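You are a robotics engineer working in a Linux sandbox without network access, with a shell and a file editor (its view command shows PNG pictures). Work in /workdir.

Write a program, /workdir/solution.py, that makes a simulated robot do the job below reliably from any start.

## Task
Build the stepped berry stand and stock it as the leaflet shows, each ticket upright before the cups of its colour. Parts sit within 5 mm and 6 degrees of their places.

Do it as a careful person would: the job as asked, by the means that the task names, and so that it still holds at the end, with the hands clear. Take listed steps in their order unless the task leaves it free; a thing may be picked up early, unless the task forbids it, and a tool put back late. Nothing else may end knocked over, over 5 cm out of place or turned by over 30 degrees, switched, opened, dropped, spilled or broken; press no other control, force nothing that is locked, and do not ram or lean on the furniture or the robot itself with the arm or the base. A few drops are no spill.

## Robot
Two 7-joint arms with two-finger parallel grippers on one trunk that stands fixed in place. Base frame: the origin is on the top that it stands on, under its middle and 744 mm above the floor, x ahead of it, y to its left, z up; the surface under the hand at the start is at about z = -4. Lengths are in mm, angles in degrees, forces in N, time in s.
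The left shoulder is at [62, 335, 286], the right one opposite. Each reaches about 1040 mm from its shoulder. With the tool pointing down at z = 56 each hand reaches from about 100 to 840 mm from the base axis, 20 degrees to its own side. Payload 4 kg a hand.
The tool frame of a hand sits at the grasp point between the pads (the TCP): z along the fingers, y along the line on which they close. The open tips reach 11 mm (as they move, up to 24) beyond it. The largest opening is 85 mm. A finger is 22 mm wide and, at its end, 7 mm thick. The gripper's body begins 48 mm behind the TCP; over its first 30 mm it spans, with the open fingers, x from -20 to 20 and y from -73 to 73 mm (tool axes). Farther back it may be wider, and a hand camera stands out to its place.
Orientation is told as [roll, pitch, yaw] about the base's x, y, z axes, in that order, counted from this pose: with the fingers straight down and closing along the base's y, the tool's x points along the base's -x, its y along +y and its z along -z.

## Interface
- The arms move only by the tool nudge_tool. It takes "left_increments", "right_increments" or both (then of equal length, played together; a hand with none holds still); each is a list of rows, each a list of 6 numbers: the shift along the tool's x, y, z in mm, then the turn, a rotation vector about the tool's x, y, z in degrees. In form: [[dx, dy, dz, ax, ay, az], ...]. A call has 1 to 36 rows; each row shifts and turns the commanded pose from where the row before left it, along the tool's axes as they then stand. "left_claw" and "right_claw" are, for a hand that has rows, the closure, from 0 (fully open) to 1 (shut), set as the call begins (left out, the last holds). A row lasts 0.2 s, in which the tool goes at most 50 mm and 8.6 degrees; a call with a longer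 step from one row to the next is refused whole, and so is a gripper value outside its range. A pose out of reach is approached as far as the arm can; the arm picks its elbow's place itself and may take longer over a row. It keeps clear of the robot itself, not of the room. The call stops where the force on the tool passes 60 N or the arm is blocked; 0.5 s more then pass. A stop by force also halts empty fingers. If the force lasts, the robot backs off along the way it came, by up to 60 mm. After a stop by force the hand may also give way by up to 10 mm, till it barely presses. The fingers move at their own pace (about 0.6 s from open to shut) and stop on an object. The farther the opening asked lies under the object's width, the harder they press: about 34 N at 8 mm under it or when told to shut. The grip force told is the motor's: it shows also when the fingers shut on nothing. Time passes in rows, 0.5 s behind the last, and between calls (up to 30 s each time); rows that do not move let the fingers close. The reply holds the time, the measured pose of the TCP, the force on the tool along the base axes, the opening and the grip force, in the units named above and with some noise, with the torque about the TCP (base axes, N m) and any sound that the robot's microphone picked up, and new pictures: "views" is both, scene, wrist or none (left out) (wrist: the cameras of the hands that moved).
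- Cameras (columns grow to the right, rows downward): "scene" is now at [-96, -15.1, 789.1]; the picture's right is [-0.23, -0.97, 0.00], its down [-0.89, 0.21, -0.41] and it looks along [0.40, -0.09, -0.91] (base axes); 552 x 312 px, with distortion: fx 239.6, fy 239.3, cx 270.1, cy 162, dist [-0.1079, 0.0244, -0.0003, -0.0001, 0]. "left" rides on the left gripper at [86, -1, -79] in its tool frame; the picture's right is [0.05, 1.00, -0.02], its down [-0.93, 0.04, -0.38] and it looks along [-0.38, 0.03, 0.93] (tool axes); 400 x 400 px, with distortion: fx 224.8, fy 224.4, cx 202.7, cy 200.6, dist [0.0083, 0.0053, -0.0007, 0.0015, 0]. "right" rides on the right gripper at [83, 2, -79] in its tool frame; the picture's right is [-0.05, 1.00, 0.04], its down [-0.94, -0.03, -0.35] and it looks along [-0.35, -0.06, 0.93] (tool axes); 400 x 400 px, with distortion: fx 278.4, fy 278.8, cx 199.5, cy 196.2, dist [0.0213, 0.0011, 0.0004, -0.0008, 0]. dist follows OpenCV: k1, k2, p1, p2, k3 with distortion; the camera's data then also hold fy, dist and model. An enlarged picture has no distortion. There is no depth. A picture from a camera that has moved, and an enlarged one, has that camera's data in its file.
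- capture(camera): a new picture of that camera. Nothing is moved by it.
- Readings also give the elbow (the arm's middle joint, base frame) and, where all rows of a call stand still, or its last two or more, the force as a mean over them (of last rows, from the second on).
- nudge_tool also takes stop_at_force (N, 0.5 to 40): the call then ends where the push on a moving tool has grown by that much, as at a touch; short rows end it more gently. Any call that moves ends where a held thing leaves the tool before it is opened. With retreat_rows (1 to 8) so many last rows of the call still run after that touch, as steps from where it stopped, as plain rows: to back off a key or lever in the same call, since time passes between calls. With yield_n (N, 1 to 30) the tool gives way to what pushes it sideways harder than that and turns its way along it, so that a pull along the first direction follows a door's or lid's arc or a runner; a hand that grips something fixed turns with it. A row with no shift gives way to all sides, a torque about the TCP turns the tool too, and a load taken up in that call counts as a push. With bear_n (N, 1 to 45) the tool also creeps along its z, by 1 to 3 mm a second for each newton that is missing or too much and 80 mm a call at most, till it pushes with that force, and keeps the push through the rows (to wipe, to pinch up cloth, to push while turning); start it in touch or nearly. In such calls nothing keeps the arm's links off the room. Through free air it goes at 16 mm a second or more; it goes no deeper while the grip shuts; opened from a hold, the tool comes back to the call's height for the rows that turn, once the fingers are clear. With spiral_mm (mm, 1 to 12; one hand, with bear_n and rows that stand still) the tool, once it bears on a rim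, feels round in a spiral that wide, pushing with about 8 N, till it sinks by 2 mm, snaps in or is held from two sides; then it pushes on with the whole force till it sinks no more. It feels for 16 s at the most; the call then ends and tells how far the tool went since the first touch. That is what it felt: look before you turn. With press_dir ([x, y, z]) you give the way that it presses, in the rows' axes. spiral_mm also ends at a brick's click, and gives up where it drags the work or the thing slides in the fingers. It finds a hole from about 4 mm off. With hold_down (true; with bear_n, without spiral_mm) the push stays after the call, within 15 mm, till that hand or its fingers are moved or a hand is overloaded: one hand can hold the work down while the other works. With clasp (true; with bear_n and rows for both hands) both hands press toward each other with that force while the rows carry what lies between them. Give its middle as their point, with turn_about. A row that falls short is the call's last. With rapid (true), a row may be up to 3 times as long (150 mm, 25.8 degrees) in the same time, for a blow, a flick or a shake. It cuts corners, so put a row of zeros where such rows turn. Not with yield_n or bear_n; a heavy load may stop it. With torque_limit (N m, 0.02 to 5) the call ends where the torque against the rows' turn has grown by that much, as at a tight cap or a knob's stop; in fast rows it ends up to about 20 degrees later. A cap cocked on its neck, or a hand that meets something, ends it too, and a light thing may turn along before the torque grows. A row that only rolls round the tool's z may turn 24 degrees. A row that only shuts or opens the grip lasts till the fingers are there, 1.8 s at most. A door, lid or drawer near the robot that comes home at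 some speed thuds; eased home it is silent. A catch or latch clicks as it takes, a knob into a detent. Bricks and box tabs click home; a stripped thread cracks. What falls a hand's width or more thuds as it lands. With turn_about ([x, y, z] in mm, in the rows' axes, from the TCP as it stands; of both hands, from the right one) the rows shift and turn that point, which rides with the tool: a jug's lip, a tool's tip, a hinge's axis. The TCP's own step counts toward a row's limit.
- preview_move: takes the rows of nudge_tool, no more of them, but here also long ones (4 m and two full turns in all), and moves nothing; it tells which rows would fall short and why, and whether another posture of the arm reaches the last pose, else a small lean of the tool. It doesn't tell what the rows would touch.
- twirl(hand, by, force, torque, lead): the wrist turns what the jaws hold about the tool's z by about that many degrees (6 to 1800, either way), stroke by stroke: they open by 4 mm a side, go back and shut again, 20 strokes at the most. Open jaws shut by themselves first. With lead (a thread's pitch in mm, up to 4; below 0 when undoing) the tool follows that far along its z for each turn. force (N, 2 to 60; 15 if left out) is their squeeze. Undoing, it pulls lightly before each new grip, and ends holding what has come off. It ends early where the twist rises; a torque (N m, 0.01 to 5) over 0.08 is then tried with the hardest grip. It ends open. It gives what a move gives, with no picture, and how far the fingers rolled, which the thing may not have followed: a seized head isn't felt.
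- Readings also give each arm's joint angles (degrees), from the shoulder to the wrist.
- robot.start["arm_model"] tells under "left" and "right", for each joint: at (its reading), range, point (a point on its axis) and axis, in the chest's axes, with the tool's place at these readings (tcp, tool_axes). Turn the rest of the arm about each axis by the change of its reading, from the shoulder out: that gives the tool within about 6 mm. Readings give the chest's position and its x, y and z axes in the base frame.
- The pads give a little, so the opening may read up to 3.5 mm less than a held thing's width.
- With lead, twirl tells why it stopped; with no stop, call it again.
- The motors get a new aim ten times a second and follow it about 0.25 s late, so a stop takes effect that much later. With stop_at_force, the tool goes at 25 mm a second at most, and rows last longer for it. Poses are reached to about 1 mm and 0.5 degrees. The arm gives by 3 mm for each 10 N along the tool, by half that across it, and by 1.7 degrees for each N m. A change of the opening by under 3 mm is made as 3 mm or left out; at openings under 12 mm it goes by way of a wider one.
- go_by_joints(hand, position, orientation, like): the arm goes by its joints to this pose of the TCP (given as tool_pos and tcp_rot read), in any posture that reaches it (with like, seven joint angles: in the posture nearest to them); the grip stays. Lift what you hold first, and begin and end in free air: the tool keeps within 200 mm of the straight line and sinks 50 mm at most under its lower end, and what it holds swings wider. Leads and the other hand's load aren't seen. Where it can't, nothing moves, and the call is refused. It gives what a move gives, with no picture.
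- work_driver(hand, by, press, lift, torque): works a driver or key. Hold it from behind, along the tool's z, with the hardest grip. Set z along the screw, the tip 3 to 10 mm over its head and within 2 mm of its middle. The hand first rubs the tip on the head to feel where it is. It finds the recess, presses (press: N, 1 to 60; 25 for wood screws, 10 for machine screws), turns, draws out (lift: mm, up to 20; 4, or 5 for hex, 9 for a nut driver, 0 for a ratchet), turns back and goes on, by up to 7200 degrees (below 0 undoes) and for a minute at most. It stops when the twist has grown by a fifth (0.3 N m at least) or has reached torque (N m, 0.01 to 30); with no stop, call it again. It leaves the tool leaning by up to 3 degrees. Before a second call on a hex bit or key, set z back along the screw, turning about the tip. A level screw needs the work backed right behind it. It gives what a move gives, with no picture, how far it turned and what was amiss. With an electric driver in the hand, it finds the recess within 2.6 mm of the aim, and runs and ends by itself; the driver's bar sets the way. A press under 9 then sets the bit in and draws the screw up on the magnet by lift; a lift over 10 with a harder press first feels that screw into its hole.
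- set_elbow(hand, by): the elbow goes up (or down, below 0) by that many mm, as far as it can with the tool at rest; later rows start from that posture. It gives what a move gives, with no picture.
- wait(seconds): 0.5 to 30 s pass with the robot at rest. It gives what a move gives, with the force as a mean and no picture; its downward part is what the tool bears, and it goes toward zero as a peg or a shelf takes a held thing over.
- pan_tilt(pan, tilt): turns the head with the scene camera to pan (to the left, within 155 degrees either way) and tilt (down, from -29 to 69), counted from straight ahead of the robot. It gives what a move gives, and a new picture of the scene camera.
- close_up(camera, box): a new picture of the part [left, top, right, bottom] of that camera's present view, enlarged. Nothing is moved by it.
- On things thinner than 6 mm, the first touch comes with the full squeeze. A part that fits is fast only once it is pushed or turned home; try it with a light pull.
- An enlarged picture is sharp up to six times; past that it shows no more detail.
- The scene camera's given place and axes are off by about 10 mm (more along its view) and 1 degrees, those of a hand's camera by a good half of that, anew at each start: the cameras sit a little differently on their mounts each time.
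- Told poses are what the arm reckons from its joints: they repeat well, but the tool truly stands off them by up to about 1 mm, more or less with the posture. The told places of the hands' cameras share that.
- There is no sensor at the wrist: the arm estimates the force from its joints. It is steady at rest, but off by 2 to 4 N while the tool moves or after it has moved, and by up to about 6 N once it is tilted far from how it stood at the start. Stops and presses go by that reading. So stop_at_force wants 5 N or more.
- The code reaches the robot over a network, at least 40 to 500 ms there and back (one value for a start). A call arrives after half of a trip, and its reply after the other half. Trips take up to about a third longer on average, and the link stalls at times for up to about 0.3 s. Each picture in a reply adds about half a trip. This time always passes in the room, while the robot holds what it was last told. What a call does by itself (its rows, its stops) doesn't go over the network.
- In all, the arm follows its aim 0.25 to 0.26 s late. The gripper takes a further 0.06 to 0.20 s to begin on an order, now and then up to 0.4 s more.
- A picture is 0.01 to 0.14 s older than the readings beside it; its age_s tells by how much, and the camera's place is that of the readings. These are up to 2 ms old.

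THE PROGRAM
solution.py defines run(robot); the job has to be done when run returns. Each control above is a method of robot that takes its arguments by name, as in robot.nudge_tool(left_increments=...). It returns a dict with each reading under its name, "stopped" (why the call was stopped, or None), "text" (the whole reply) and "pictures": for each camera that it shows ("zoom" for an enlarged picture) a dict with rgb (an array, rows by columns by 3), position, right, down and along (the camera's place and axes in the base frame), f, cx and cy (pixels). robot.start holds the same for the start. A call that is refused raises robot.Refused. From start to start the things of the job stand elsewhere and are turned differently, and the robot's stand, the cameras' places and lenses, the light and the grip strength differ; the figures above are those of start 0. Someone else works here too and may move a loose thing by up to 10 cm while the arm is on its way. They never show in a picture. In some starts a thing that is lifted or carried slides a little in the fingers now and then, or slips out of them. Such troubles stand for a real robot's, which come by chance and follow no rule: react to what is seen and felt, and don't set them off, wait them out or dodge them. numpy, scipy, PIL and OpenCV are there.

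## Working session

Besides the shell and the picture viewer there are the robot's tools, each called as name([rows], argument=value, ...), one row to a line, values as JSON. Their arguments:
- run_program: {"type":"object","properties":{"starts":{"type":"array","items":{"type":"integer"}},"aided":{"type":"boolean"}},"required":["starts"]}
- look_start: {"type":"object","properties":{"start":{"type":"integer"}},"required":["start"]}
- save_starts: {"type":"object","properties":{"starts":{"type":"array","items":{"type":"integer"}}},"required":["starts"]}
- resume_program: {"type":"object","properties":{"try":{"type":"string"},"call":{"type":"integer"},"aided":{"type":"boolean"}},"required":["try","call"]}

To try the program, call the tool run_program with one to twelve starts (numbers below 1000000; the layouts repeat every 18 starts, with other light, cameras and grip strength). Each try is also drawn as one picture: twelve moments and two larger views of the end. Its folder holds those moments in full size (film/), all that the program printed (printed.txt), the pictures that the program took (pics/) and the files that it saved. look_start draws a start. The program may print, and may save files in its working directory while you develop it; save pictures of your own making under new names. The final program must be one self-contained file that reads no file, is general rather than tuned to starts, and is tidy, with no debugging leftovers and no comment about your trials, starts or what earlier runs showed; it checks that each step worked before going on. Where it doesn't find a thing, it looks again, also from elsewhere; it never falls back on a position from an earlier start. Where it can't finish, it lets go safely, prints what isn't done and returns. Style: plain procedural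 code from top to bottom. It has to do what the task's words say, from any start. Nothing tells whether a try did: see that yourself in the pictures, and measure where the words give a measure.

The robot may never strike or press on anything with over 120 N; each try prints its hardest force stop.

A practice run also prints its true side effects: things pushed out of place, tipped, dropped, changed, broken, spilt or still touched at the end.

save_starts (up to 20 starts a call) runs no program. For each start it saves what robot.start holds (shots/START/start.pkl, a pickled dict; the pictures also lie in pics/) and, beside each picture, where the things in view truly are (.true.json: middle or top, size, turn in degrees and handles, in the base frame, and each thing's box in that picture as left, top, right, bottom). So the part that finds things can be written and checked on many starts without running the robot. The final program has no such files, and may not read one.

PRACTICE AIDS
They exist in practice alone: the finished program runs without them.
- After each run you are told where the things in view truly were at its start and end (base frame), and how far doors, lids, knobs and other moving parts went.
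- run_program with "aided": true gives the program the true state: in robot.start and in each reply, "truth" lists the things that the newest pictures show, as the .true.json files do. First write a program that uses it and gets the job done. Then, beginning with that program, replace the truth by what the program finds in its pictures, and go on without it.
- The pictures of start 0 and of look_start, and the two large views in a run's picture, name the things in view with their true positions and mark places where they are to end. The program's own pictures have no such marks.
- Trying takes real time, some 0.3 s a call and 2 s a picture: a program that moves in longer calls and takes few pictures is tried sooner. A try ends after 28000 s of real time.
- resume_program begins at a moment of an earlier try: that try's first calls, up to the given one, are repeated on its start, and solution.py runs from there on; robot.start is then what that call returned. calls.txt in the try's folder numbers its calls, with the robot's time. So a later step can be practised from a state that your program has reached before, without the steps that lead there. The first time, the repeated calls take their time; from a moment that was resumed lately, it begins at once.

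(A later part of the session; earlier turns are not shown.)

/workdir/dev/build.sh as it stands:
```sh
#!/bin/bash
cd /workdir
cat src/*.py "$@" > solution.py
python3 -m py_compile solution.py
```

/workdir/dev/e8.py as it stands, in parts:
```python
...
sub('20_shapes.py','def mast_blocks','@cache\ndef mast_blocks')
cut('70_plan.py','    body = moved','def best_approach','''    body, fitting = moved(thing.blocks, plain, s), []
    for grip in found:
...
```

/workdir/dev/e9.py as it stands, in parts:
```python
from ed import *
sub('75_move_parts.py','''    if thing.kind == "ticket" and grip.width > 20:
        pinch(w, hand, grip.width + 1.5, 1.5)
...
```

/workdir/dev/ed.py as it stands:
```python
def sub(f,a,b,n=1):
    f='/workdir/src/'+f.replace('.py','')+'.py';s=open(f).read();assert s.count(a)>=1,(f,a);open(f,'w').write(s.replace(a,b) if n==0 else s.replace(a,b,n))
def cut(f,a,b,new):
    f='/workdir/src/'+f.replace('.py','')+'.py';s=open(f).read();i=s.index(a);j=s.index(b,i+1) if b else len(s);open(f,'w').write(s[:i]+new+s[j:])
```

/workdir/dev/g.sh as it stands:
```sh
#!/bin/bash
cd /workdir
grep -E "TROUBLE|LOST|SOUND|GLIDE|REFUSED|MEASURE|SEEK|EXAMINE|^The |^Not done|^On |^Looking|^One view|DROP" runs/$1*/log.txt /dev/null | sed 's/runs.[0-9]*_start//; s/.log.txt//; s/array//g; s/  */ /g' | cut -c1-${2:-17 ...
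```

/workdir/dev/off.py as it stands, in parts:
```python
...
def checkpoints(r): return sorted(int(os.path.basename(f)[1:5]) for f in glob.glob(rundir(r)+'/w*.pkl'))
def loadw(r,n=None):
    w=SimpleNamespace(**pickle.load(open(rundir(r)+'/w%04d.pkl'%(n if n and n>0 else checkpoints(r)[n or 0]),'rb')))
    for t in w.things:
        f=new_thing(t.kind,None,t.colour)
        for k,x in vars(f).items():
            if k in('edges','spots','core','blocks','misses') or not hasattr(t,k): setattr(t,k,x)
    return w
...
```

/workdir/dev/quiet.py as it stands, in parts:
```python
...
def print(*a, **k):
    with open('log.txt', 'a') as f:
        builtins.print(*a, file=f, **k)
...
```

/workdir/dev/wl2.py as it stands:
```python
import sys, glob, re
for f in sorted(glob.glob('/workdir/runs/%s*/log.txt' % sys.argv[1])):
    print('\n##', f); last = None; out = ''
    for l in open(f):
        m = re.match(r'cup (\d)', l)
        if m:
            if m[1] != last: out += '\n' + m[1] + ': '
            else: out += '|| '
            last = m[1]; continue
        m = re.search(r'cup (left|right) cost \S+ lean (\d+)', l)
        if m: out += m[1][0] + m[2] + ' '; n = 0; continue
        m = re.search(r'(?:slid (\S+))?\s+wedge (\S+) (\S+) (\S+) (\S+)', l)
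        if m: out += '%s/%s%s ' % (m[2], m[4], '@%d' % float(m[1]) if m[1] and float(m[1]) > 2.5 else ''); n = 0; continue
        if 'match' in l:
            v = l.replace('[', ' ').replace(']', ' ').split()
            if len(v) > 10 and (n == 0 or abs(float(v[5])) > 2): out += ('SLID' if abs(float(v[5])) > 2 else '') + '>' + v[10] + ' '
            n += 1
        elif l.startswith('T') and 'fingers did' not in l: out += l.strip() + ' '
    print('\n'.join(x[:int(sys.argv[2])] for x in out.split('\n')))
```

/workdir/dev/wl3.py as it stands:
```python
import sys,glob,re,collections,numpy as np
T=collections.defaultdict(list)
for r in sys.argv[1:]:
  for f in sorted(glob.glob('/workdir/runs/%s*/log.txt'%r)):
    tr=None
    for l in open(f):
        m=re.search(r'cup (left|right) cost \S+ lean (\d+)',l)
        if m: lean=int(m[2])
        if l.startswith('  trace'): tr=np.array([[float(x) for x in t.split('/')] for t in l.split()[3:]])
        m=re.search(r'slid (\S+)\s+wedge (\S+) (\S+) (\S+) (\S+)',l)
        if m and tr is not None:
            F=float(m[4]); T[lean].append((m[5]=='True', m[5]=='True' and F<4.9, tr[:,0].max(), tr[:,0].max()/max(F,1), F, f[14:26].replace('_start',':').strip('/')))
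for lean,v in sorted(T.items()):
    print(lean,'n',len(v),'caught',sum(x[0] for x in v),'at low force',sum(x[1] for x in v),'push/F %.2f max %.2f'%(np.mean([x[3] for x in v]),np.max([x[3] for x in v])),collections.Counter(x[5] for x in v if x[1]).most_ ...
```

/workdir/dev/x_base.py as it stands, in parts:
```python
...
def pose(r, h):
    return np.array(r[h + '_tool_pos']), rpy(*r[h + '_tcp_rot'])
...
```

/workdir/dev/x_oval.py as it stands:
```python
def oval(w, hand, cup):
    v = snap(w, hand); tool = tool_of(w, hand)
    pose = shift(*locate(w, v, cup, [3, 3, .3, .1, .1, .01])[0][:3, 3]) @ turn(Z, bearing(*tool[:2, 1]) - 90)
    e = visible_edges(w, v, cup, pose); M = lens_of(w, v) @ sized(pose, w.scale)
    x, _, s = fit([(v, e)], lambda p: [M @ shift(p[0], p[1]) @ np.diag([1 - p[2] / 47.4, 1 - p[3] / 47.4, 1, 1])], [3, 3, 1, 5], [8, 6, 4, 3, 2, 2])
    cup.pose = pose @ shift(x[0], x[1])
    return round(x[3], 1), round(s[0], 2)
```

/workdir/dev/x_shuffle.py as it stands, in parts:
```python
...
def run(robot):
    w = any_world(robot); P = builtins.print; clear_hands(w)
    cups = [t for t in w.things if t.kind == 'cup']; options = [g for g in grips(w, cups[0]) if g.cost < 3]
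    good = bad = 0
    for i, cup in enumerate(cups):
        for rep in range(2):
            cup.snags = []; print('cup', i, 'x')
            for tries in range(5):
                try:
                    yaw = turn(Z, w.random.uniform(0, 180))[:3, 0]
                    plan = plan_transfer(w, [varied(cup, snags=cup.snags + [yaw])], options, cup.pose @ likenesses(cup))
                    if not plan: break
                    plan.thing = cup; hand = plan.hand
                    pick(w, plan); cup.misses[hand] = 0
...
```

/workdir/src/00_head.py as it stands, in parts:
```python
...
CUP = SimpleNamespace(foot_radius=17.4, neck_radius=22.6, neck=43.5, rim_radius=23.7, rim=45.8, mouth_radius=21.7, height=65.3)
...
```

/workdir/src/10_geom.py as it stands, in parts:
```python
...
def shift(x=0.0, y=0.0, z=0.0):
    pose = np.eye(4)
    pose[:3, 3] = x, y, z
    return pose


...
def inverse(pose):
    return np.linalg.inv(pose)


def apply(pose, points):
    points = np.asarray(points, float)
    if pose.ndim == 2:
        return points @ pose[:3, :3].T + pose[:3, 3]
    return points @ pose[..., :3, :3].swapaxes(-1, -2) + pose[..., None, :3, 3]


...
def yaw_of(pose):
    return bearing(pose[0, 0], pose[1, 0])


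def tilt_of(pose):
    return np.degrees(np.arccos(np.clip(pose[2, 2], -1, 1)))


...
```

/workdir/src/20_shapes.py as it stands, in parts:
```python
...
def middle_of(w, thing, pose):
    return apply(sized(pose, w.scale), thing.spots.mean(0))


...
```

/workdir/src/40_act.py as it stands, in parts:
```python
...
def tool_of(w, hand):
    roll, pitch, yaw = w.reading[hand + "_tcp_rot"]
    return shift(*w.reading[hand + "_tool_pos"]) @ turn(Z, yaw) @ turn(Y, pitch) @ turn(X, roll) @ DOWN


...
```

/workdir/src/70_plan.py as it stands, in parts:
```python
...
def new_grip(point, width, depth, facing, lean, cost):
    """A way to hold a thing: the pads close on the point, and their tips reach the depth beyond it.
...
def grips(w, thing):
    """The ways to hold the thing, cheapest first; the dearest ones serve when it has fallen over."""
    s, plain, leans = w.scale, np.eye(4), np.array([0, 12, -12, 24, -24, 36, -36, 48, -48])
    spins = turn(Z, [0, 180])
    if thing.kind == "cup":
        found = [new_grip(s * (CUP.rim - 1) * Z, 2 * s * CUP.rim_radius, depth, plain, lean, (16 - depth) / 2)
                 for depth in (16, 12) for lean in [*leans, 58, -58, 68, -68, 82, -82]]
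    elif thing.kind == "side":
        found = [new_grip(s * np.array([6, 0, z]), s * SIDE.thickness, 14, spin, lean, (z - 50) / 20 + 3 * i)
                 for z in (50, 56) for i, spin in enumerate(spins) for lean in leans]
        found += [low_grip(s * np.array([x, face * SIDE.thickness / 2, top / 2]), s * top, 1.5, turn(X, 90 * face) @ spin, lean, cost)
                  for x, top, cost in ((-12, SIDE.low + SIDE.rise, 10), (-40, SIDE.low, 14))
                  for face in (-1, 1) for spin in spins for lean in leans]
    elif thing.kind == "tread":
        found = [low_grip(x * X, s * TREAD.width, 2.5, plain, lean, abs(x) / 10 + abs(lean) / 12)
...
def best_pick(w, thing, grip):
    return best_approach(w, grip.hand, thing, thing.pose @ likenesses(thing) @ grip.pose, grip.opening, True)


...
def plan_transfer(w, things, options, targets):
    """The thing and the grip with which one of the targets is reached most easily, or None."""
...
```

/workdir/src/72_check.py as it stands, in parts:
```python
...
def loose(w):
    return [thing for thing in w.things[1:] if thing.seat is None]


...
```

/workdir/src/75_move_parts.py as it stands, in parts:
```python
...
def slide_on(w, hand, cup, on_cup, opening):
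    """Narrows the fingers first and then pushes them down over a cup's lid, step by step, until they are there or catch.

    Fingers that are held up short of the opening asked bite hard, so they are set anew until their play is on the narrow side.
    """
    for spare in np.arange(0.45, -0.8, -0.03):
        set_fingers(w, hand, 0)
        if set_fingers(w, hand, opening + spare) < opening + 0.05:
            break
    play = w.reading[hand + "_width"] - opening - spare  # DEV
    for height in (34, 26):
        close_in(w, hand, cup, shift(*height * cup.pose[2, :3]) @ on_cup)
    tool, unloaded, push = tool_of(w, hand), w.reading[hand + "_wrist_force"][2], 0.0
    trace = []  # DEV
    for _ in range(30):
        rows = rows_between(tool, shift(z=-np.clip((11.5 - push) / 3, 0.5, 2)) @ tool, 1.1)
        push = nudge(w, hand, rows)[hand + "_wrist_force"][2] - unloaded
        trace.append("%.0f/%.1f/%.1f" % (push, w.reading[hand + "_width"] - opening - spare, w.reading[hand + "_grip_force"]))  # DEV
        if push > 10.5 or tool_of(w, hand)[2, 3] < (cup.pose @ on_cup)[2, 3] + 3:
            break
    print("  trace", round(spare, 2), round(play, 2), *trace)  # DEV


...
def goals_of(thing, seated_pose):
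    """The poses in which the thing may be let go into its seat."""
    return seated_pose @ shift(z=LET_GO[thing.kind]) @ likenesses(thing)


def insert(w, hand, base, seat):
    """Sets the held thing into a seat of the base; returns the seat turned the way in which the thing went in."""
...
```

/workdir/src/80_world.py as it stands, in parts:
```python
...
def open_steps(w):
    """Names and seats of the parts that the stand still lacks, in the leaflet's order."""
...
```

```bash
cd /workdir && cat > /tmp/e.py <<'EOF'
import sys; sys.path.insert(0,'dev')
from ed import *
sub('70_plan.py','''        found = [new_grip(s * (CUP.rim - 1) * Z, 2 * s * CUP.rim_radius, depth, plain, lean, (16 - depth) / 2)
                 for depth in (16, 12) for lean in [*leans, 58, -58, 68, -68, 82, -82]]''','''        # Leaning finger tips slip over a cup's rim, where level ones may catch.
        found = [new_grip(s * (CUP.rim - 1) * Z, 2 * s * CUP.rim_radius, depth, plain, side * lean, 8 - depth / 2 + 8 * (lean < 20))
                 for depth in (16, 12) for lean in (14, 24, 32, 40, 48, 58, 68, 82) for side in (1, -1)]''')
EOF
python3 /tmp/e.py; dev/build.sh dev/quiet.py; cat > /tmp/p.py <<'EOF'
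import sys; sys.path.insert(0,'dev')
from off import *
for r in sys.argv[1:]:
    out=[];seen=set()
    for n in checkpoints(r):
        w=loadw(r,n); st=open_steps(w)
        if not st or 'cup' not in st[0][0] or any(w.held.values()) or len(st) in seen: continue
        seen.add(len(st))
        name,seat=st[0]
        ch=[t for t in loose(w) if t.name==name and t.pose is not None]
        for t in ch: t.snags=[]
        if not ch: continue
        p=plan_transfer(w,ch,grips(w,ch[0]),goals_of(ch[0],w.plinth.pose@seat))
        out.append('%s%d:%.0f'%(p.hand[0],round(180-tilt_of(p.tool)),p.cost) if p else 'NONE')
    print(r,*out,flush=True)
EOF
L=$(ls -d runs/057* runs/043* runs/035* runs/050_start10* | xargs -n1 basename); echo $L | wc -w; echo $L | xargs -n4 -P2 env OMP_NUM_THREADS=1 python3 /tmp/p.py 2>&1 | tail -30
```

```text
25
035_start72 r24:2 l24:3 r24:4 r24:3 l24:5 r32:8 r24:2 r24:2 l24:3
035_start78 l24:3 l24:3 l24:3 l24:3 l24:3 l24:3 l24:3 l24:3 r24:2
035_start73 l24:3 r24:3 r24:2
035_start79 r24:2 l24:2
035_start74 r24:2 r24:2 r24:2 l24:4 l24:3 r40:9 l24:3 l24:3 l24:3
035_start75
043_start73 l24:3 r24:3 r24:2 r24:3 r24:3 l24:3 r24:3 r24:3 l24:6
043_start78 l24:3 l24:3 r24:2 r24:4 l24:3 l24:3 l24:3 l24:3 r24:2
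043_start75 r24:2 r24:6 r32:7 r24:3 r24:3 r24:2 r24:4 r24:5 r24:4
050_start100
050_start101
050_start102
050_start103
050_start104
043_start79 r24:2 l24:2 l24:3 l24:3 r24:3 l24:3 l24:3 r24:3 r32:8
057_start110 r24:2 r24:2 r24:2 l24:4 r24:4 r32:8 l24:3 l24:3 l24:3
057_start114 l24:3 l24:3 l24:3 l24:3 l24:3 l24:3 l24:3 l24:3 r24:2
043_start81 r24:3 r24:2 r24:2 r24:3 r24:3 l24:3 r24:3 l24:3 l24:2
057_start115 r24:2 l24:2 l24:2 l24:3 r24:3 l24:3 l24:3 r24:3 r32:7
043_start82 r24:3 r24:2 r24:2 r24:3 l24:3 l24:3 l24:3 r24:3 r24:2
057_start117 r24:3 l24:2 l24:2 r24:3 r24:3
057_start125 l24:3 r24:2 l24:3 r24:3 l24:3 l24:2 r24:2 r24:2 l24:3
057_start119 l24:2 r24:2 l24:3 l24:3 r24:4 l24:4 l24:3 l24:3 l24:2
057_start120 l24:3 l24:2 l24:2 r24:3 l24:3 l24:2 l24:3 l24:3 l24:3
057_start124 r24:2 r24:2 r24:2 l24:4 l24:4 r24:2 l24:4 l24:3 l24:3
```

```bash
cd /workdir && cat > /tmp/e.py <<'EOF'
import sys; sys.path.insert(0,'dev')
from ed import *
sub('75_move_parts.py','for height in (34, 26):','for height in (36, 27):')
sub('75_move_parts.py','''    tool, unloaded, push = tool_of(w, hand), w.reading[hand + "_wrist_force"][2], 0.0
''','''    tool, unloaded, margin = tool_of(w, hand), w.reading[hand + "_wrist_force"][2], 6.0
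''')
sub('75_move_parts.py','''shift(z=-np.clip((11.5 - push) / 3, 0.5, 2))''','''shift(z=-np.clip(0.5 + margin / 4, 0.5, 1.8))''')
sub('75_move_parts.py','''        if push > 10.5 or tool_of''','''        margin = min(6 + 1.2 * w.reading[hand + "_grip_force"], 10.5) - push
        if margin < 0 or tool_of''')
sub('75_move_parts.py','for _ in range(30):\n        rows','for _ in range(36):\n        rows')
EOF
python3 /tmp/e.py; sed -i 's/for rep in range(2):/for rep in range(3):/; s/if g.cost < 3\]/if g.cost < 7]/' dev/x_shuffle.py; dev/build.sh dev/quiet.py dev/x_load.py dev/x_oval.py dev/x_shuffle.py && python3 dev/lint.py | grep undef; python3 -c "import solution"
```

```text
(no output)
```

run_program(starts=[125,79,1,82], aided=true)

```text
start 125: the program ran to its end; ended at 3546 s after 2422 calls; force stops 0; side effects: none; picture: runs/060_start125/film.png
truly, at the start (base frame, mm): grooved plinth middle [403.0, 43.0, 15.0], turned 174.0 degrees; stepped side middle [564.0, 348.0, 64.0], turned 91.0 degrees; stepped side middle [617.0, 349.0, 64.0], turned 91.0 degrees; cup tread middle [179.0, 373.0, 4.0], turned -96.0 degrees; cup tread middle [394.0, 390.0, 4.0], turned -107.0 degrees; cup tread middle [476.0, 358.0, 4.0], turned -102.0 degrees; cranberry cup middle [191.0, -391.0, 32.0], turned -169.0 degrees; cranberry cup middle [561.0, -329.0, 32.0], turned 24.0 degrees; cranberry cup middle [395.0, -466.0, 32.0], turned -22.0 degrees; cranberry ticket middle [423.0, -255.0, 22.0], turned -102.0 degrees; blueberry cup middle [286.0, -203.0, 32.0], turned 93.0 degrees; blueberry cup middle [182.0, -246.0, 32.0], turned 153.0 degrees; blueberry cup middle [269.0, -323.0, 32.0], turned 42.0 degrees; blueberry ticket middle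 [439.0, -178.0, 22.0], turned 78.0 degrees; gooseberry cup middle [103.0, 128.0, 32.0], turned -44.0 degrees; gooseberry cup middle [136.0, -166.0, 32.0], turned 90.0 degrees
truly, at the end (base frame, mm): grooved plinth middle [403.0, 43.0, 15.0], turned 174.0 degrees; stepped side middle [564.0, 348.0, 64.0], turned 91.0 degrees; stepped side middle [617.0, 349.0, 64.0], turned 91.0 degrees; cup tread middle [179.0, 373.0, 4.0], turned -96.0 degrees; cup tread middle [394.0, 390.0, 4.0], turned -107.0 degrees; cup tread middle [476.0, 358.0, 4.0], turned -102.0 degrees; cranberry cup middle [189.0, -390.0, 32.0], turned -171.0 degrees; cranberry cup middle [563.0, -335.0, 32.0], turned 13.0 degrees; cranberry cup middle [395.0, -462.0, 32.0], turned -25.0 degrees; cranberry ticket middle [423.0, -255.0, 22.0], turned -102.0 degrees; blueberry cup middle [287.0, -210.0, 32.0], turned 92.0 degrees; blueberry cup middle [181.0, -250.0, 32.0], turned 149.0 degrees; blueberry cup middle [268.0, -326.0, 32.0], turned 38.0 degrees; blueberry ticket middle [439.0, -178.0, 22.0], turned 78.0 degrees; gooseberry cup middle [102.0, 136.0, 32.0], turned -47.0 degrees; gooseberry cup middle [135.0, -173.0, 32.0], turned 99.0 degrees
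25 4

start 79: the program ran to its end; ended at 4878 s after 2676 calls; force stops 0; side effects: none; picture: runs/060_start79/film.png
truly, at the start (base frame, mm): grooved plinth middle [368.0, -36.0, 8.0], turned -97.0 degrees; stepped side middle [561.0, 278.0, 58.0], turned 63.0 degrees; stepped side middle [608.0, 254.0, 58.0], turned 63.0 degrees; cup tread middle [201.0, 293.0, -3.0], turned 81.0 degrees; cup tread middle [319.0, 358.0, -3.0], turned -102.0 degrees; cup tread middle [445.0, 294.0, -3.0], turned -105.0 degrees; cranberry cup middle [177.0, -87.0, 26.0], turned 75.0 degrees; cranberry cup middle [353.0, -294.0, 26.0], turned -91.0 degrees; cranberry cup middle [265.0, -329.0, 26.0], turned 169.0 degrees; cranberry ticket middle [439.0, -354.0, 16.0], turned -99.0 degrees; blueberry cup middle [531.0, -307.0, 26.0], turned 112.0 degrees; blueberry cup middle [609.0, -430.0, 26.0], turned 5.0 degrees; blueberry cup middle [174.0, -217.0, 26.0], turned 99.0 degrees; blueberry ticket middle [427.0, -433.0, 16.0], turned 81.0 degrees; gooseberry cup middle [147.0, 110.0, 26.0], turned -50.0 degrees; gooseberry cup middle [154.0, -368.0, 26.0], turned 163.0 degrees
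truly, at the end (base frame, mm): grooved plinth middle [368.0, -36.0, 8.0], turned -97.0 degrees; stepped side middle [561.0, 278.0, 58.0], turned 63.0 degrees; stepped side middle [608.0, 254.0, 58.0], turned 63.0 degrees; cup tread middle [201.0, 293.0, -3.0], turned 81.0 degrees; cup tread middle [319.0, 358.0, -3.0], turned -102.0 degrees; cup tread middle [445.0, 294.0, -3.0], turned -105.0 degrees; cranberry cup middle [171.0, -86.0, 26.0], turned 72.0 degrees; cranberry cup middle [352.0, -294.0, 26.0], turned -97.0 degrees; cranberry cup middle [265.0, -337.0, 26.0], turned 177.0 degrees; cranberry ticket middle [439.0, -354.0, 16.0], turned -99.0 degrees; blueberry cup middle [529.0, -307.0, 26.0], turned 105.0 degrees; blueberry cup middle [611.0, -430.0, 26.0], turned 2.0 degrees; blueberry cup middle [172.0, -221.0, 26.0], turned 92.0 degrees; blueberry ticket middle [427.0, -433.0, 16.0], turned 81.0 degrees; gooseberry cup middle [147.0, 111.0, 26.0], turned -47.0 degrees; gooseberry cup middle [153.0, -369.0, 26.0], turned 158.0 degrees
27 2

start 1: the program ran to its end; ended at 2640 s after 1951 calls; force stops 0; side effects: none; picture: runs/060_start1/film.png
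truly, at the start (base frame, mm): grooved plinth middle [323.0, -140.0, 7.0], turned 13.0 degrees; stepped side middle [459.0, 112.0, 51.0], turned 94.0 degrees; stepped side middle [506.0, 116.0, 51.0], turned 94.0 degrees; cup tread middle [131.0, 145.0, -3.0], turned -84.0 degrees; cup tread middle [270.0, 125.0, -3.0], turned -66.0 degrees; cup tread middle [366.0, 202.0, -3.0], turned -78.0 degrees; cranberry cup middle [541.0, -188.0, 22.0], turned 81.0 degrees; cranberry cup middle [433.0, -444.0, 22.0], turned 171.0 degrees; cranberry cup middle [228.0, -596.0, 22.0], turned -173.0 degrees; cranberry ticket middle [536.0, -380.0, 14.0], turned -85.0 degrees; blueberry cup middle [272.0, -333.0, 22.0], turned 169.0 degrees; blueberry cup middle [320.0, -533.0, 22.0], turned -99.0 degrees; blueberry cup middle [625.0, -427.0, 22.0], turned 10.0 degrees; blueberry ticket middle [530.0, -310.0, 14.0], turned 95.0 degrees; gooseberry cup middle [442.0, -379.0, 22.0], turned -29.0 degrees; gooseberry cup middle [282.0, -401.0, 22.0], turned 88.0 degrees
truly, at the end (base frame, mm): grooved plinth middle [323.0, -140.0, 7.0], turned 13.0 degrees; stepped side middle [459.0, 112.0, 51.0], turned 94.0 degrees; stepped side middle [506.0, 116.0, 51.0], turned 94.0 degrees; cup tread middle [131.0, 145.0, -3.0], turned -84.0 degrees; cup tread middle [270.0, 125.0, -3.0], turned -66.0 degrees; cup tread middle [366.0, 202.0, -3.0], turned -78.0 degrees; cranberry cup middle [546.0, -187.0, 22.0], turned 85.0 degrees; cranberry cup middle [431.0, -447.0, 22.0], turned 178.0 degrees; cranberry cup middle [229.0, -597.0, 22.0], turned -167.0 degrees; cranberry ticket middle [536.0, -380.0, 14.0], turned -85.0 degrees; blueberry cup middle [267.0, -338.0, 22.0], turned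 174.0 degrees; blueberry cup middle [317.0, -535.0, 22.0], turned -107.0 degrees; blueberry cup middle [627.0, -432.0, 22.0], turned 17.0 degrees; blueberry ticket middle [530.0, -310.0, 14.0], turned 95.0 degrees; gooseberry cup middle [446.0, -379.0, 22.0], turned -26.0 degrees; gooseberry cup middle [284.0, -402.0, 22.0], turned 85.0 degrees
27 0

start 82: the program ran to its end; ended at 3488 s after 2285 calls; force stops 0; side effects: none; picture: runs/060_start82/film.png
truly, at the start (base frame, mm): grooved plinth middle [374.0, -105.0, 16.0], turned -78.0 degrees; stepped side middle [456.0, 248.0, 64.0], turned 101.0 degrees; stepped side middle [507.0, 258.0, 64.0], turned 101.0 degrees; cup tread middle [115.0, 92.0, 5.0], turned 121.0 degrees; cup tread middle [234.0, 224.0, 5.0], turned -82.0 degrees; cup tread middle [367.0, 239.0, 5.0], turned -68.0 degrees; cranberry cup middle [451.0, -568.0, 33.0], turned -15.0 degrees; cranberry cup middle [518.0, -462.0, 33.0], turned 169.0 degrees; cranberry cup middle [606.0, -226.0, 33.0], turned 162.0 degrees; cranberry ticket middle [589.0, -383.0, 23.0], turned -79.0 degrees; blueberry cup middle [195.0, -328.0, 33.0], turned 38.0 degrees; blueberry cup middle [171.0, -253.0, 33.0], turned 73.0 degrees; blueberry cup middle [350.0, -455.0, 33.0], turned -50.0 degrees; blueberry ticket middle [574.0, -308.0, 23.0], turned 101.0 degrees; gooseberry cup middle [370.0, -334.0, 33.0], turned 168.0 degrees; gooseberry cup middle [481.0, -286.0, 33.0], turned 135.0 degrees
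truly, at the end (base frame, mm): grooved plinth middle [374.0, -105.0, 16.0], turned -78.0 degrees; stepped side middle [456.0, 248.0, 64.0], turned 101.0 degrees; stepped side middle [507.0, 258.0, 64.0], turned 101.0 degrees; cup tread middle [115.0, 92.0, 5.0], turned 121.0 degrees; cup tread middle [234.0, 224.0, 5.0], turned -82.0 degrees; cup tread middle [367.0, 239.0, 5.0], turned -68.0 degrees; cranberry cup middle [476.0, -618.0, 33.0], turned -13.0 degrees; cranberry cup middle [519.0, -461.0, 33.0], turned 173.0 degrees; cranberry cup middle [605.0, -226.0, 33.0], turned 161.0 degrees; cranberry ticket middle [589.0, -383.0, 23.0], turned -79.0 degrees; blueberry cup middle [195.0, -329.0, 33.0], turned 35.0 degrees; blueberry cup middle [174.0, -256.0, 33.0], turned 65.0 degrees; blueberry cup middle [352.0, -456.0, 33.0], turned -48.0 degrees; blueberry ticket middle [574.0, -308.0, 23.0], turned 101.0 degrees; gooseberry cup middle [373.0, -333.0, 33.0], turned 170.0 degrees; gooseberry cup middle [480.0, -287.0, 33.0], turned 130.0 degrees
27 1
```

```bash
cd /workdir; python3 dev/wl3.py 060; python3 dev/wl2.py 060_start125 200; python3 dev/wl2.py 060_start79 200;  grep -B1 -E "wedge .* True" runs/060*/log.txt | grep -v '^--' | sed 's/runs.060_start//; s/.log.txt//' | cut -c1-250
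```

```text
24 n 122 caught 0 at low force 0 push/F 1.88 max 3.68 []
32 n 2 caught 0 at low force 0 push/F 1.03 max 1.29 []
40 n 3 caught 0 at low force 0 push/F 1.84 max 2.27 []

## /workdir/runs/060_start125/log.txt

0: r24 3.3/2.5@3 >1.1 || r24 3.5/3.0@2 >2.2 || r24 3.5/2.0 >1.5 
1: r24 3.8/2.7@2 >1.8 || r24 3.8/2.5@3 >1.8 || r24 3.8/2.7@2 >1.3 
2: r24 T fingers met l24 3.8/1.9 >1.0 4.2/1.8 >1.4 || l24 4.3/2.0@2 >1.8 || l24 4.3/2.8 >1.7 
3: l24 4.1/3.1@2 >1.8 || r24 3.9/4.1 >1.9 || r24 3.4/2.0 >1.2 
4: r24 3.7/3.7@2 >1.8 || r24 3.5/1.6 >1.4 3.9/1.4 >1.0 r24 4.3/3.3@2 >1.7 || r24 3.9/1.5 >1.2 4.3/1.8 >1.2 
5: l24 4.4/2.6 >2.1 || l24 4.2/3.2@3 >2.1 || l24 3.9/1.7 >0.9 4.3/1.9 >1.3 r32 4.7/3.1 >1.8 
6: l24 4.3/2.6 >2.3 || l24 4.1/3.2@2 >2.4 T red cup slip 
7: l24 3.8/2.7 >1.2 4.2/2.5@2 >1.4 || l24 4.1/3.4@2 >2.4 || l24 3.8/3.1 >1.9 
8: l24 3.7/2.4 >2.0 || l24 3.8/2.6 >1.4 || l24 3.8/3.0@2 >2.0 

## /workdir/runs/060_start79/log.txt

0: r24 3.3/2.2 >1.2 || r24 3.6/2.3 >2.0 || r24 3.8/1.7@3 SLID>1.2 4.2/2.2 >1.3 SLID>1.8 
1: r24 4.2/2.8 >2.0 || r24 4.0/2.1@3 >1.4 || r24 4.1/3.8 >3.3 
2: r24 3.6/2.7 >1.6 || r24 3.7/2.7@2 >2.1 || r24 3.7/1.6@2 >0.9 4.1/2.9@3 >2.8 
3: l24 3.9/2.9 >1.8 SLID>1.8 || l24 3.8/1.2 SLID>0.7 4.2/2.8@3 >1.8 || l24 4.0/1.3 SLID>1.1 4.4/2.5 >2.0 SLID>2.5 
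4: l24 T fingers met r24 4.2/2.6 >2.6 || r24 4.1/2.2 >2.0 || r24 4.1/2.5@2 >1.6 
5: r24 4.0/3.2 >2.4 || r24 3.8/2.5@2 >1.0 SLID>1.7 || r24 3.8/1.6 >1.2 4.2/3.1@3 >2.4 
6: r24 4.0/1.8 >0.7 || r24 4.1/3.1@3 >2.0 || r24 3.9/1.7@2 >1.4 4.3/2.9 >1.8 
7: r32 T fingers met r32 4.1/2.6 >2.2 || r40 4.0/2.7 >2.7 || r40 3.9/1.4@2 >0.7 4.3/2.2 >2.1 
8: l24 4.2/2.4 >2.1 || l24 4.1/2.9@3 >2.5 || l24 4.0/1.1 SLID>1.7 4.4/2.9 >2.1 
```

```bash
cd /workdir && grep -h -B7 -E "T red cup slip" runs/060_start125/log.txt | cut -c1-200; grep -h -B4 "T fingers met" runs/060*/log.txt | cut -c1-160; grep -h -E "^T" runs/060_start82/log.txt; grep -h "match" runs/060_start79/log.txt | tr -d '[]' | awk '($6>2||$6<-2)' | cut -c1-120
```

```text
  loose [-0.09 -0.08  0.1   0.  ] 0.89
  loose [-0.19 -0.21  0.08  0.  ] 0.8
  trace 0.27 -0.45 2/-0.0/1.1 3/-0.0/0.7 4/-0.0/1.4 4/0.4/1.0 4/0.8/2.4 5/0.8/2.7 5/0.8/2.6 6/0.8/2.5 6/0.8/3.1 6/1.2/3.6 7/1.2/3.3 8/1.2/4.0 6/1.2/4.0 6/1.2/3.8 7/1.2/4.3 7/1.2/4.4 6/1.2/3.5 6/1.2/4.
  slid 2.6  wedge 4.1 2.7 3.2 False
  match 0.97  held [ 0.2  -0.   -0.46  0.   -0.   -0.  ] 48.0 2.4
   [1922] nudge_tool stopped: stopped in row 7 (left hand): the held thing left the tool; the commanded pose is now the 
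  match 0.05LOST []
T red cup slip
  loose [ 0.01 -0.23  0.04  0.  ] 0.87
  loose [ 0.13 -0.21  0.08  0.  ] 0.84
  loose [-0.15  0.06  0.09  0.  ] 0.79
   [533] nudge_tool stopped: stopped in row 3 (right hand): the force on the tool changed by as much as was asked; the 
T fingers met 
--
  loose [0.46 0.16 0.01 0.  ] 0.89
  loose [-0.21 -0.04  0.02 -0.  ] 0.87
  loose [ 0.18 -0.31  0.    0.  ] 0.86
   [1141] nudge_tool stopped: stopped in row 3 (left hand): the force on the tool changed by as much as was asked; the c
T fingers met 
--
  loose [-0.25 -0.38  0.09  0.  ] 0.84
  loose [-0.14 -0.09  0.14  0.  ] 0.79
  loose [ 0.33 -0.06  0.11 -0.  ] 0.71
   [2094] nudge_tool stopped: stopped in row 3 (right hand): the force on the tool changed by as much as was asked; the 
T fingers met 
  match 0.67  held  2.04  0.02  2.66  0.01 -3.    0.02 47.5 1.2
  match 0.43  held   4.02   0.02   3.35   0.04 -22.     0.09 46.7 1.8
  match 0.69  held -2.23  0.01  2.49  0.01  9.5  -0.03 48.1 1.8
  match 0.86  held -2.74  0.01  4.3   0.01  9.   -0.01 47.5 0.7
  match 0.8  held -2.59  0.05  4.49  0.03  9.   -0.08 47.5 1.1
  match 0.48  held  0.07  0.01 -3.82  0.   -0.5  -0.   46.7 2.5
  match 0.64  held -2.41  0.02  2.81  0.02  7.5  -0.04 47.5 1.7
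  match 0.72  held  2.25  0.01  3.73  0.01 -9.    0.03 47.5 1.7
```

```bash
cd /workdir && cat src/78_recover.py
```

```text
# ---------------------------------------------------------------- after a mishap

def clear_hand(w, hand):
    """Raises the hand and parks it, unless it still holds something."""
    try:
        back_off(w, hand)
        if w.held[hand]:
            check_hold(w, hand)
    except Trouble as trouble:
        print(f"On raising the {hand} hand: {trouble}.")
    if not w.held[hand]:
        travel(w, hand, PARKED)
        set_fingers(w, hand, 85)


def clear_hands(w):
    for hand in HANDS:
        clear_hand(w, hand)


def find_stand(w):
    for hand in HANDS:
        travel(w, hand, ALOFT if w.held[hand] else PARKED)
    stand = whole_stand(w)
    if not find_upright(varied(w, things=loose(w)), panorama(w), stand, (stand.pose[:3, 3], 130)):
        raise Trouble("the stand was not found again")
    set_base(w, w.plinth, stand.pose)
    w.stand_lost = False


def sightings(w, near):
    """Views in which to seek a lost thing, each with the part of the table to search: near the point, then everywhere."""
    near = np.r_[near[:2], w.table]
    yield snap_at(w, "scene", near + circle(0, 0, 0, 190)), (near, 170)
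    for view in close_views(w, near, 400, [(None, 10)]):
        yield view, (near, 200)
    whole = panorama(w)
    yield whole, None
    for point in patrol(w, whole, near):
        for view in close_views(w, point, 460, [(None, 0)]):
            yield view, None


def examine(w, thing, pose):
    """Looks from close by and from several sides at what seems to be the lost thing; tells whether it is."""
    thing.pose, middle = pose, middle_of(w, thing, pose)
    views = close_views(w, middle, 250 if thing.colour else 340, ALL_ROUND)
    thing.pose = None
    if not views:
        return False
    pose, trust = match_fallen(w, views, thing, (middle, 80))
    if thing.rack is not None and length(thing.rack[:3, 3] - middle) < 100:
        racked = best_match(w, views, varied(thing, sunk=RACK.depth), [thing.rack], [5, 2, 0.5, 2, 0.1, 1])
        if racked[1] > max(trust - 0.03, FOUND[thing.kind]):
            (pose, trust), thing.sunk = racked, RACK.depth
    print("  EXAMINE", thing.name, pose is not None and (middle_of(w, thing, pose), round(tilt_of(pose))), round(trust, 2))  # DEV
    if trust > FOUND[thing.kind]:
        thing.pose = lettering_up(w, views[0], thing, pose) if thing.kind == "ticket" and tilt_of(pose) > 20 else pose
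    return thing.pose is not None


def find_lost(w, thing):
    """Looks for a thing until it is found or the whole table has been seen."""
    for view, around in sightings(w, 300 * X if thing.last_seen is None else thing.last_seen):
        if thing.sunk:
            if find_upright(w, view, thing, around):
                return
        else:
            pose, trust = match_fallen(w, [view], thing, around)
            print("  SEEK", thing.name, view.camera, pose is not None and (middle_of(w, thing, pose), round(tilt_of(pose))), round(trust, 2))  # DEV
            if trust > 0.8 * FOUND[thing.kind] and examine(w, thing, pose):
                return


def recover(w, name):
    """Finds again what has gone astray; a part that turns out to sit in an open seat stays there."""
    if w.stand_lost:
        find_stand(w)
    for thing in loose(w):
        if thing.pose is None and (thing.last_seen is not None or thing.name == name) and not any(w.held.values()):
            find_lost(w, thing)
            if thing.pose is None:
                thing.last_seen, thing.sunk = None, 0
                continue
            for wanted, seat in open_steps(w):
                if wanted == thing.name and max(misfit(thing, thing.pose, w.plinth.pose @ seat)) < 4:
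                    thing.seat = seat


def inspect_stand(w):
    """Looks from several sides whether the parts that bear nothing still sit where they belong."""
    views = close_views(w, apply(w.plinth.pose, 60 * Z), 360, [(-70, -10), (0, 20), (70, -10)])
    for view in views:
        check_base(w, view, w.plinth)
    parts = seated(w)
    for thing in parts:
        if thing.colour or not any(other.kind == {"side": "tread", "tread": "cup"}[thing.kind] for other in parts):
            if not check_seat(w, views, thing):
                print(f"The {thing.name} has left its seat.")
    clear_hands(w)
```

```bash
cd /workdir && python3 - <<'EOF'
import sys; sys.path.insert(0,'dev')
from ed import *
sub('75_move_parts.py','for height in (36, 27):','for height in (38, 30):')
EOF
dev/build.sh dev/quiet.py; dev/g.sh 043_start79 130 | head -14; dev/g.sh 035_start73 130 | head -12; dev/g.sh 035_start78 130 | head -30; cat > /tmp/p.py <<'EOF'
import sys; sys.path.insert(0,'dev')
from off import *
for r in ('043_start79','035_start73'):
    w=loadw(r,-1)
    print(r, checkpoints(r)[-12:], w.plinth.pose[:3,3], yaw_of(w.plinth.pose), w.table)
    for t in loose(w):
        if t.pose is not None and tilt_of(t.pose)>20:
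            print(t.name, t.pose[:3,3], t.pose[:3,2], apply(inverse(w.plinth.pose),middle_of(w,t,t.pose)))
            G=grips(w,t)
            print([(g.hand[0],round(g.opening),round(180-tilt_of(g.pose))) for g in G if best_pick(w,t,g)[0]<np.inf])
EOF
python3 /tmp/p.py
```

```text
79:TROUBLE: the fingers did not get hold of the red cup.
79:TROUBLE: the fingers did not get hold of the red cup.
79: [761] SOUND ['heard: thud']
79: match 0.13LOST []
79:TROUBLE: the green cup slipped out.
79: SEEK green cup scene (([ 591.97, -101.25, 14.46]), 82) 0.6
79: EXAMINE green cup (([577.93, -82.12, 14.62]), 82) 0.77
79:TROUBLE: no green cup can be taken to its seat.
79:TROUBLE: no green cup can be taken to its seat.
79:TROUBLE: no green cup can be taken to its seat.
79:TROUBLE: no green cup can be taken to its seat.
79:TROUBLE: no green cup can be taken to its seat.
79:TROUBLE: no green cup can be taken to its seat.
79:TROUBLE: no green cup can be taken to its seat.
73:TROUBLE: the red cup is not in its seat.
73: SEEK red cup scene (([234.67, -85.85, 141.45]), 16) 0.94
73: EXAMINE red cup (([240.99, -86.95, 128.9 ]), 17) 0.75
73:TROUBLE: the fingers did not get hold of the red cup.
73: [804] SOUND ['heard: thud']
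73:TROUBLE: the red cup is not in its seat.
73: SEEK red cup scene False 0.0
73: SEEK red cup right (([107.81, 59.55, 11.5 ]), 82) 0.88
73: EXAMINE red cup (([107.97, 60.39, 11.71]), 82) 0.86
73:TROUBLE: the fingers did not get hold of the red cup.
73: match 0.17LOST [('cranberry cup', [268.0, -205.0, 68.0], 18), ('cranberry cup', [101.0, 30.0, 12.0], 83)]
73:TROUBLE: the red cup slipped out.
78: [886] SOUND ['heard: thud']
78:TROUBLE: stopped (left hand): the held thing left the tool; the commanded pose is now the measured one.
78:LOST []
78:On raising the left hand: the green ticket slipped out.
78: SEEK green ticket scene False 0.0
78: SEEK green ticket right (([ -40.17, -204.53, 12.32]), 87) 0.93
78: EXAMINE green ticket (([ -57.43, -197.33, -1.55]), 90) 1.0
78:TROUBLE: no clear way for the right arm.
78:TROUBLE: no clear way for the right arm.
78:TROUBLE: no clear way for the right arm.
78:TROUBLE: no clear way for the right arm.
78:TROUBLE: no clear way for the right arm.
78:TROUBLE: no clear way for the right arm.
78:TROUBLE: no clear way for the left arm.
78:TROUBLE: no clear way for the left arm.
78:TROUBLE: the green ticket did not go into its seat.
78:On freeing the right hand: the green ticket cannot be set down as it is held.
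78:Not done: green ticket
043_start79 [660, 699, 736, 767, 782, 787, 802, 804, 806, 821, 823, 825] [366.82 -36.81  -9.27] -97.13416641290131 -9.272323909266074
green cup [ 562.69 -114.56    9.59] [0.42 0.9  0.14] [ 18.74 215.11  23.89]
[]
035_start73 [207, 363, 419, 600, 718, 807, 1001, 1167, 1190, 1210, 1212, 1214] [ 323.56 -140.93   -9.35] 12.829380872436625 -9.354739024349215
red cup [92.21 59.84  7.3 ] [ 0.28 -0.95  0.14] [-178.99  215.74   21.08]
[]
```

```bash
cd /workdir && cat src/25_clear.py; grep -n -A22 "^def hand_blocks" src/*.py | cut -d- -f3-; grep -n -A5 "^def tip_reach\|^def likenesses\|^def mast_blocks\|^def own_column" src/20_shapes.py src/10_geom.py | cut -d- -f3-
```

```text
# ---------------------------------------------------------------- clearance

def beads(blocks, size):
    """Balls (place, radius) that cover the surfaces of blocks."""
    found = []
    for b in blocks:
        half = b[12:15] + b[15]
        radius = min(half.min(), max(size, b[15]))
        inner = half - radius
        grid = np.stack(np.meshgrid(*[np.linspace(-h, h, int(np.ceil(2 * h / (1.3 * max(radius, size)))) + 1) for h in inner]),
                        -1).reshape(-1, 3)
        grid = grid[(np.abs(grid) >= inner - 1e-6).any(1)]
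        found.append(np.c_[grid @ b[:9].reshape(3, 3) + b[9:12], np.full(len(grid), radius)])
    return np.vstack(found)


def clearance(points, radii, blocks):
    """Least distance of each row of balls from the blocks."""
    least = np.full(len(points), 200.0)
    if not len(points) or not len(blocks):
        return least
    middles = points.mean(1)
    spans = (length(points - middles[:, None]) + radii).max(1)
    rough = length(np.maximum(np.abs(within_blocks(middles, blocks)) - blocks[:, 12:15], 0)) - blocks[:, 15]
    for b, near in zip(blocks, rough.T - spans < 60):
        if near.any():
            over = np.abs((points[near] - b[9:12]) @ b[:9].reshape(3, 3).T) - b[12:15]
            away = length(np.maximum(over, 0)) + np.minimum(over.max(-1), 0) - b[15] - radii
            least[near] = np.minimum(least[near], away.min(1))
    return least


def swollen(blocks, by):
    return blocks + np.r_[np.zeros(15), by]


def other_hand(hand):
    return HANDS[hand == "left"]


def part_blocks(w, skip):
    return np.vstack([np.empty((0, 16))] + [moved(t.blocks, t.pose, w.scale) for t in w.things
                                            if t.pose is not None and not any(t is other for other in skip)])


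def surroundings(w, skip=()):
    return np.vstack([block([-400, -1500, -500], [1500, 1500, w.table]), *w.room.values(), part_blocks(w, skip)])


def own_column(w, hand):
    shoulder = w.arms[hand].shoulder
    return np.array([rod(shoulder * [1, 1, 0], shoulder, 54), rod(shoulder - 40 * Z, shoulder, 72)])


def hand_room(w, hand, tools, balls, skip=()):
    """Clearance of balls that ride on the tool, for each of its poses."""
    blocks = np.vstack([surroundings(w, skip), swollen(arm_blocks(w, other_hand(hand)), 30), own_column(w, hand),
                        swollen(mast_blocks(), 6)])
    return clearance(apply(tools, balls[:, :3]), balls[:, 3], blocks)


def limb_room(w, hand, joints, skip=()):
    """Clearance of upper arm, forearm and wrist for each posture."""
    _, places, _ = chain(w.arms[hand], joints)
    points = np.concatenate([np.linspace(places[:, a], places[:, b], count, axis=1)[:, first:]
                             for a, b, count, first in ((1, 3, 10, 3), (3, 5, 8, 1), (5, 6, 5, 1))], 1)
    blocks = np.vstack([surroundings(w, skip), swollen(arm_blocks(w, other_hand(hand)), 20), swollen(mast_blocks(), 20)])
    return np.minimum(clearance(points, np.repeat([58, 52, 42], [7, 7, 4]), blocks),
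                      clearance(points[:, 12:], 44, own_column(w, hand)))


src/20_shapes.py:196:def hand_blocks(opening):
    """Five blocks for the body and the camera, then those of the fingers."""
    tip, half = tip_reach(opening), opening / 2
    blocks = [block([-20, -64 - opening / 10, -105], [20, 64 + opening / 10, -56], 8),
              block([-38, -40, -200], [38, 40, -96], 20),
              block([-54, -17, -121], [-30, 17, -82]),
              block([64, -17, -116], [103, 17, -78], 8),
              block([36, -48, -170], [81, 48, -136], 6)]
    for sign in (-1, 1):
        blocks += [block([-11, sign * half, tip - 38], [11, sign * (half + 7), tip]),
                   block([-11, sign * half, tip - 40], [11, sign * (half + 13.5), tip - 6])]
        root, knuckle, back, heel, crank = [1, sign, 1] * np.array([
            [0, 13, -77], [0, half + 8, tip - 45], [0, half + 9, tip - 14], [0, half + 26, tip - 51],
            [0, 55 + opening / 11, -63 - opening / 4]])
        for a, b, width in ((root, knuckle, 19.5), (knuckle, heel, 14), (back, heel, 14), (heel, crank, 16)):
            link = block([-width, -length(b - a) / 2 - 6, -6], [width, length(b - a) / 2 + 6, 6], 4)
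            blocks.append(moved(link, shift(*(a + b) / 2) @ turn(X, bearing(*(b - a)[1:])))[0])
    return np.array(blocks)


def arm_blocks(w, hand):
    arm = w.arms[hand]
    tool, places, _ = (value[0] for value in chain(arm, w.reading[hand + "_joint angles"]))
src/20_shapes.py:177:def likenesses(thing):
    """Turns that leave the thing looking the same."""
    return turn(Z, {"cup": np.arange(0, 360, 10), "tread": [0, 180], "ticket": [0, 180]}.get(thing.kind, [0]))


def misfit(thing, pose, target):

src/20_shapes.py:190:def tip_reach(opening):
    """How far the finger tips stand out beyond the tool's middle."""
    return 24 - 57 * (1 - np.sqrt(1 - ((opening / 2 - 6) / 57) ** 2))


@cache

src/20_shapes.py:225:def mast_blocks():
    return np.array([block([-50, -50, -60], [50, 50, 34], 20), block([-75, -28, 20], [72, 28, 88], 4),
                     rod([0, 0, 70], [-160, 0, 780], 22), rod([-160, 0, 790], [-110, 0, 790], 75)])
```

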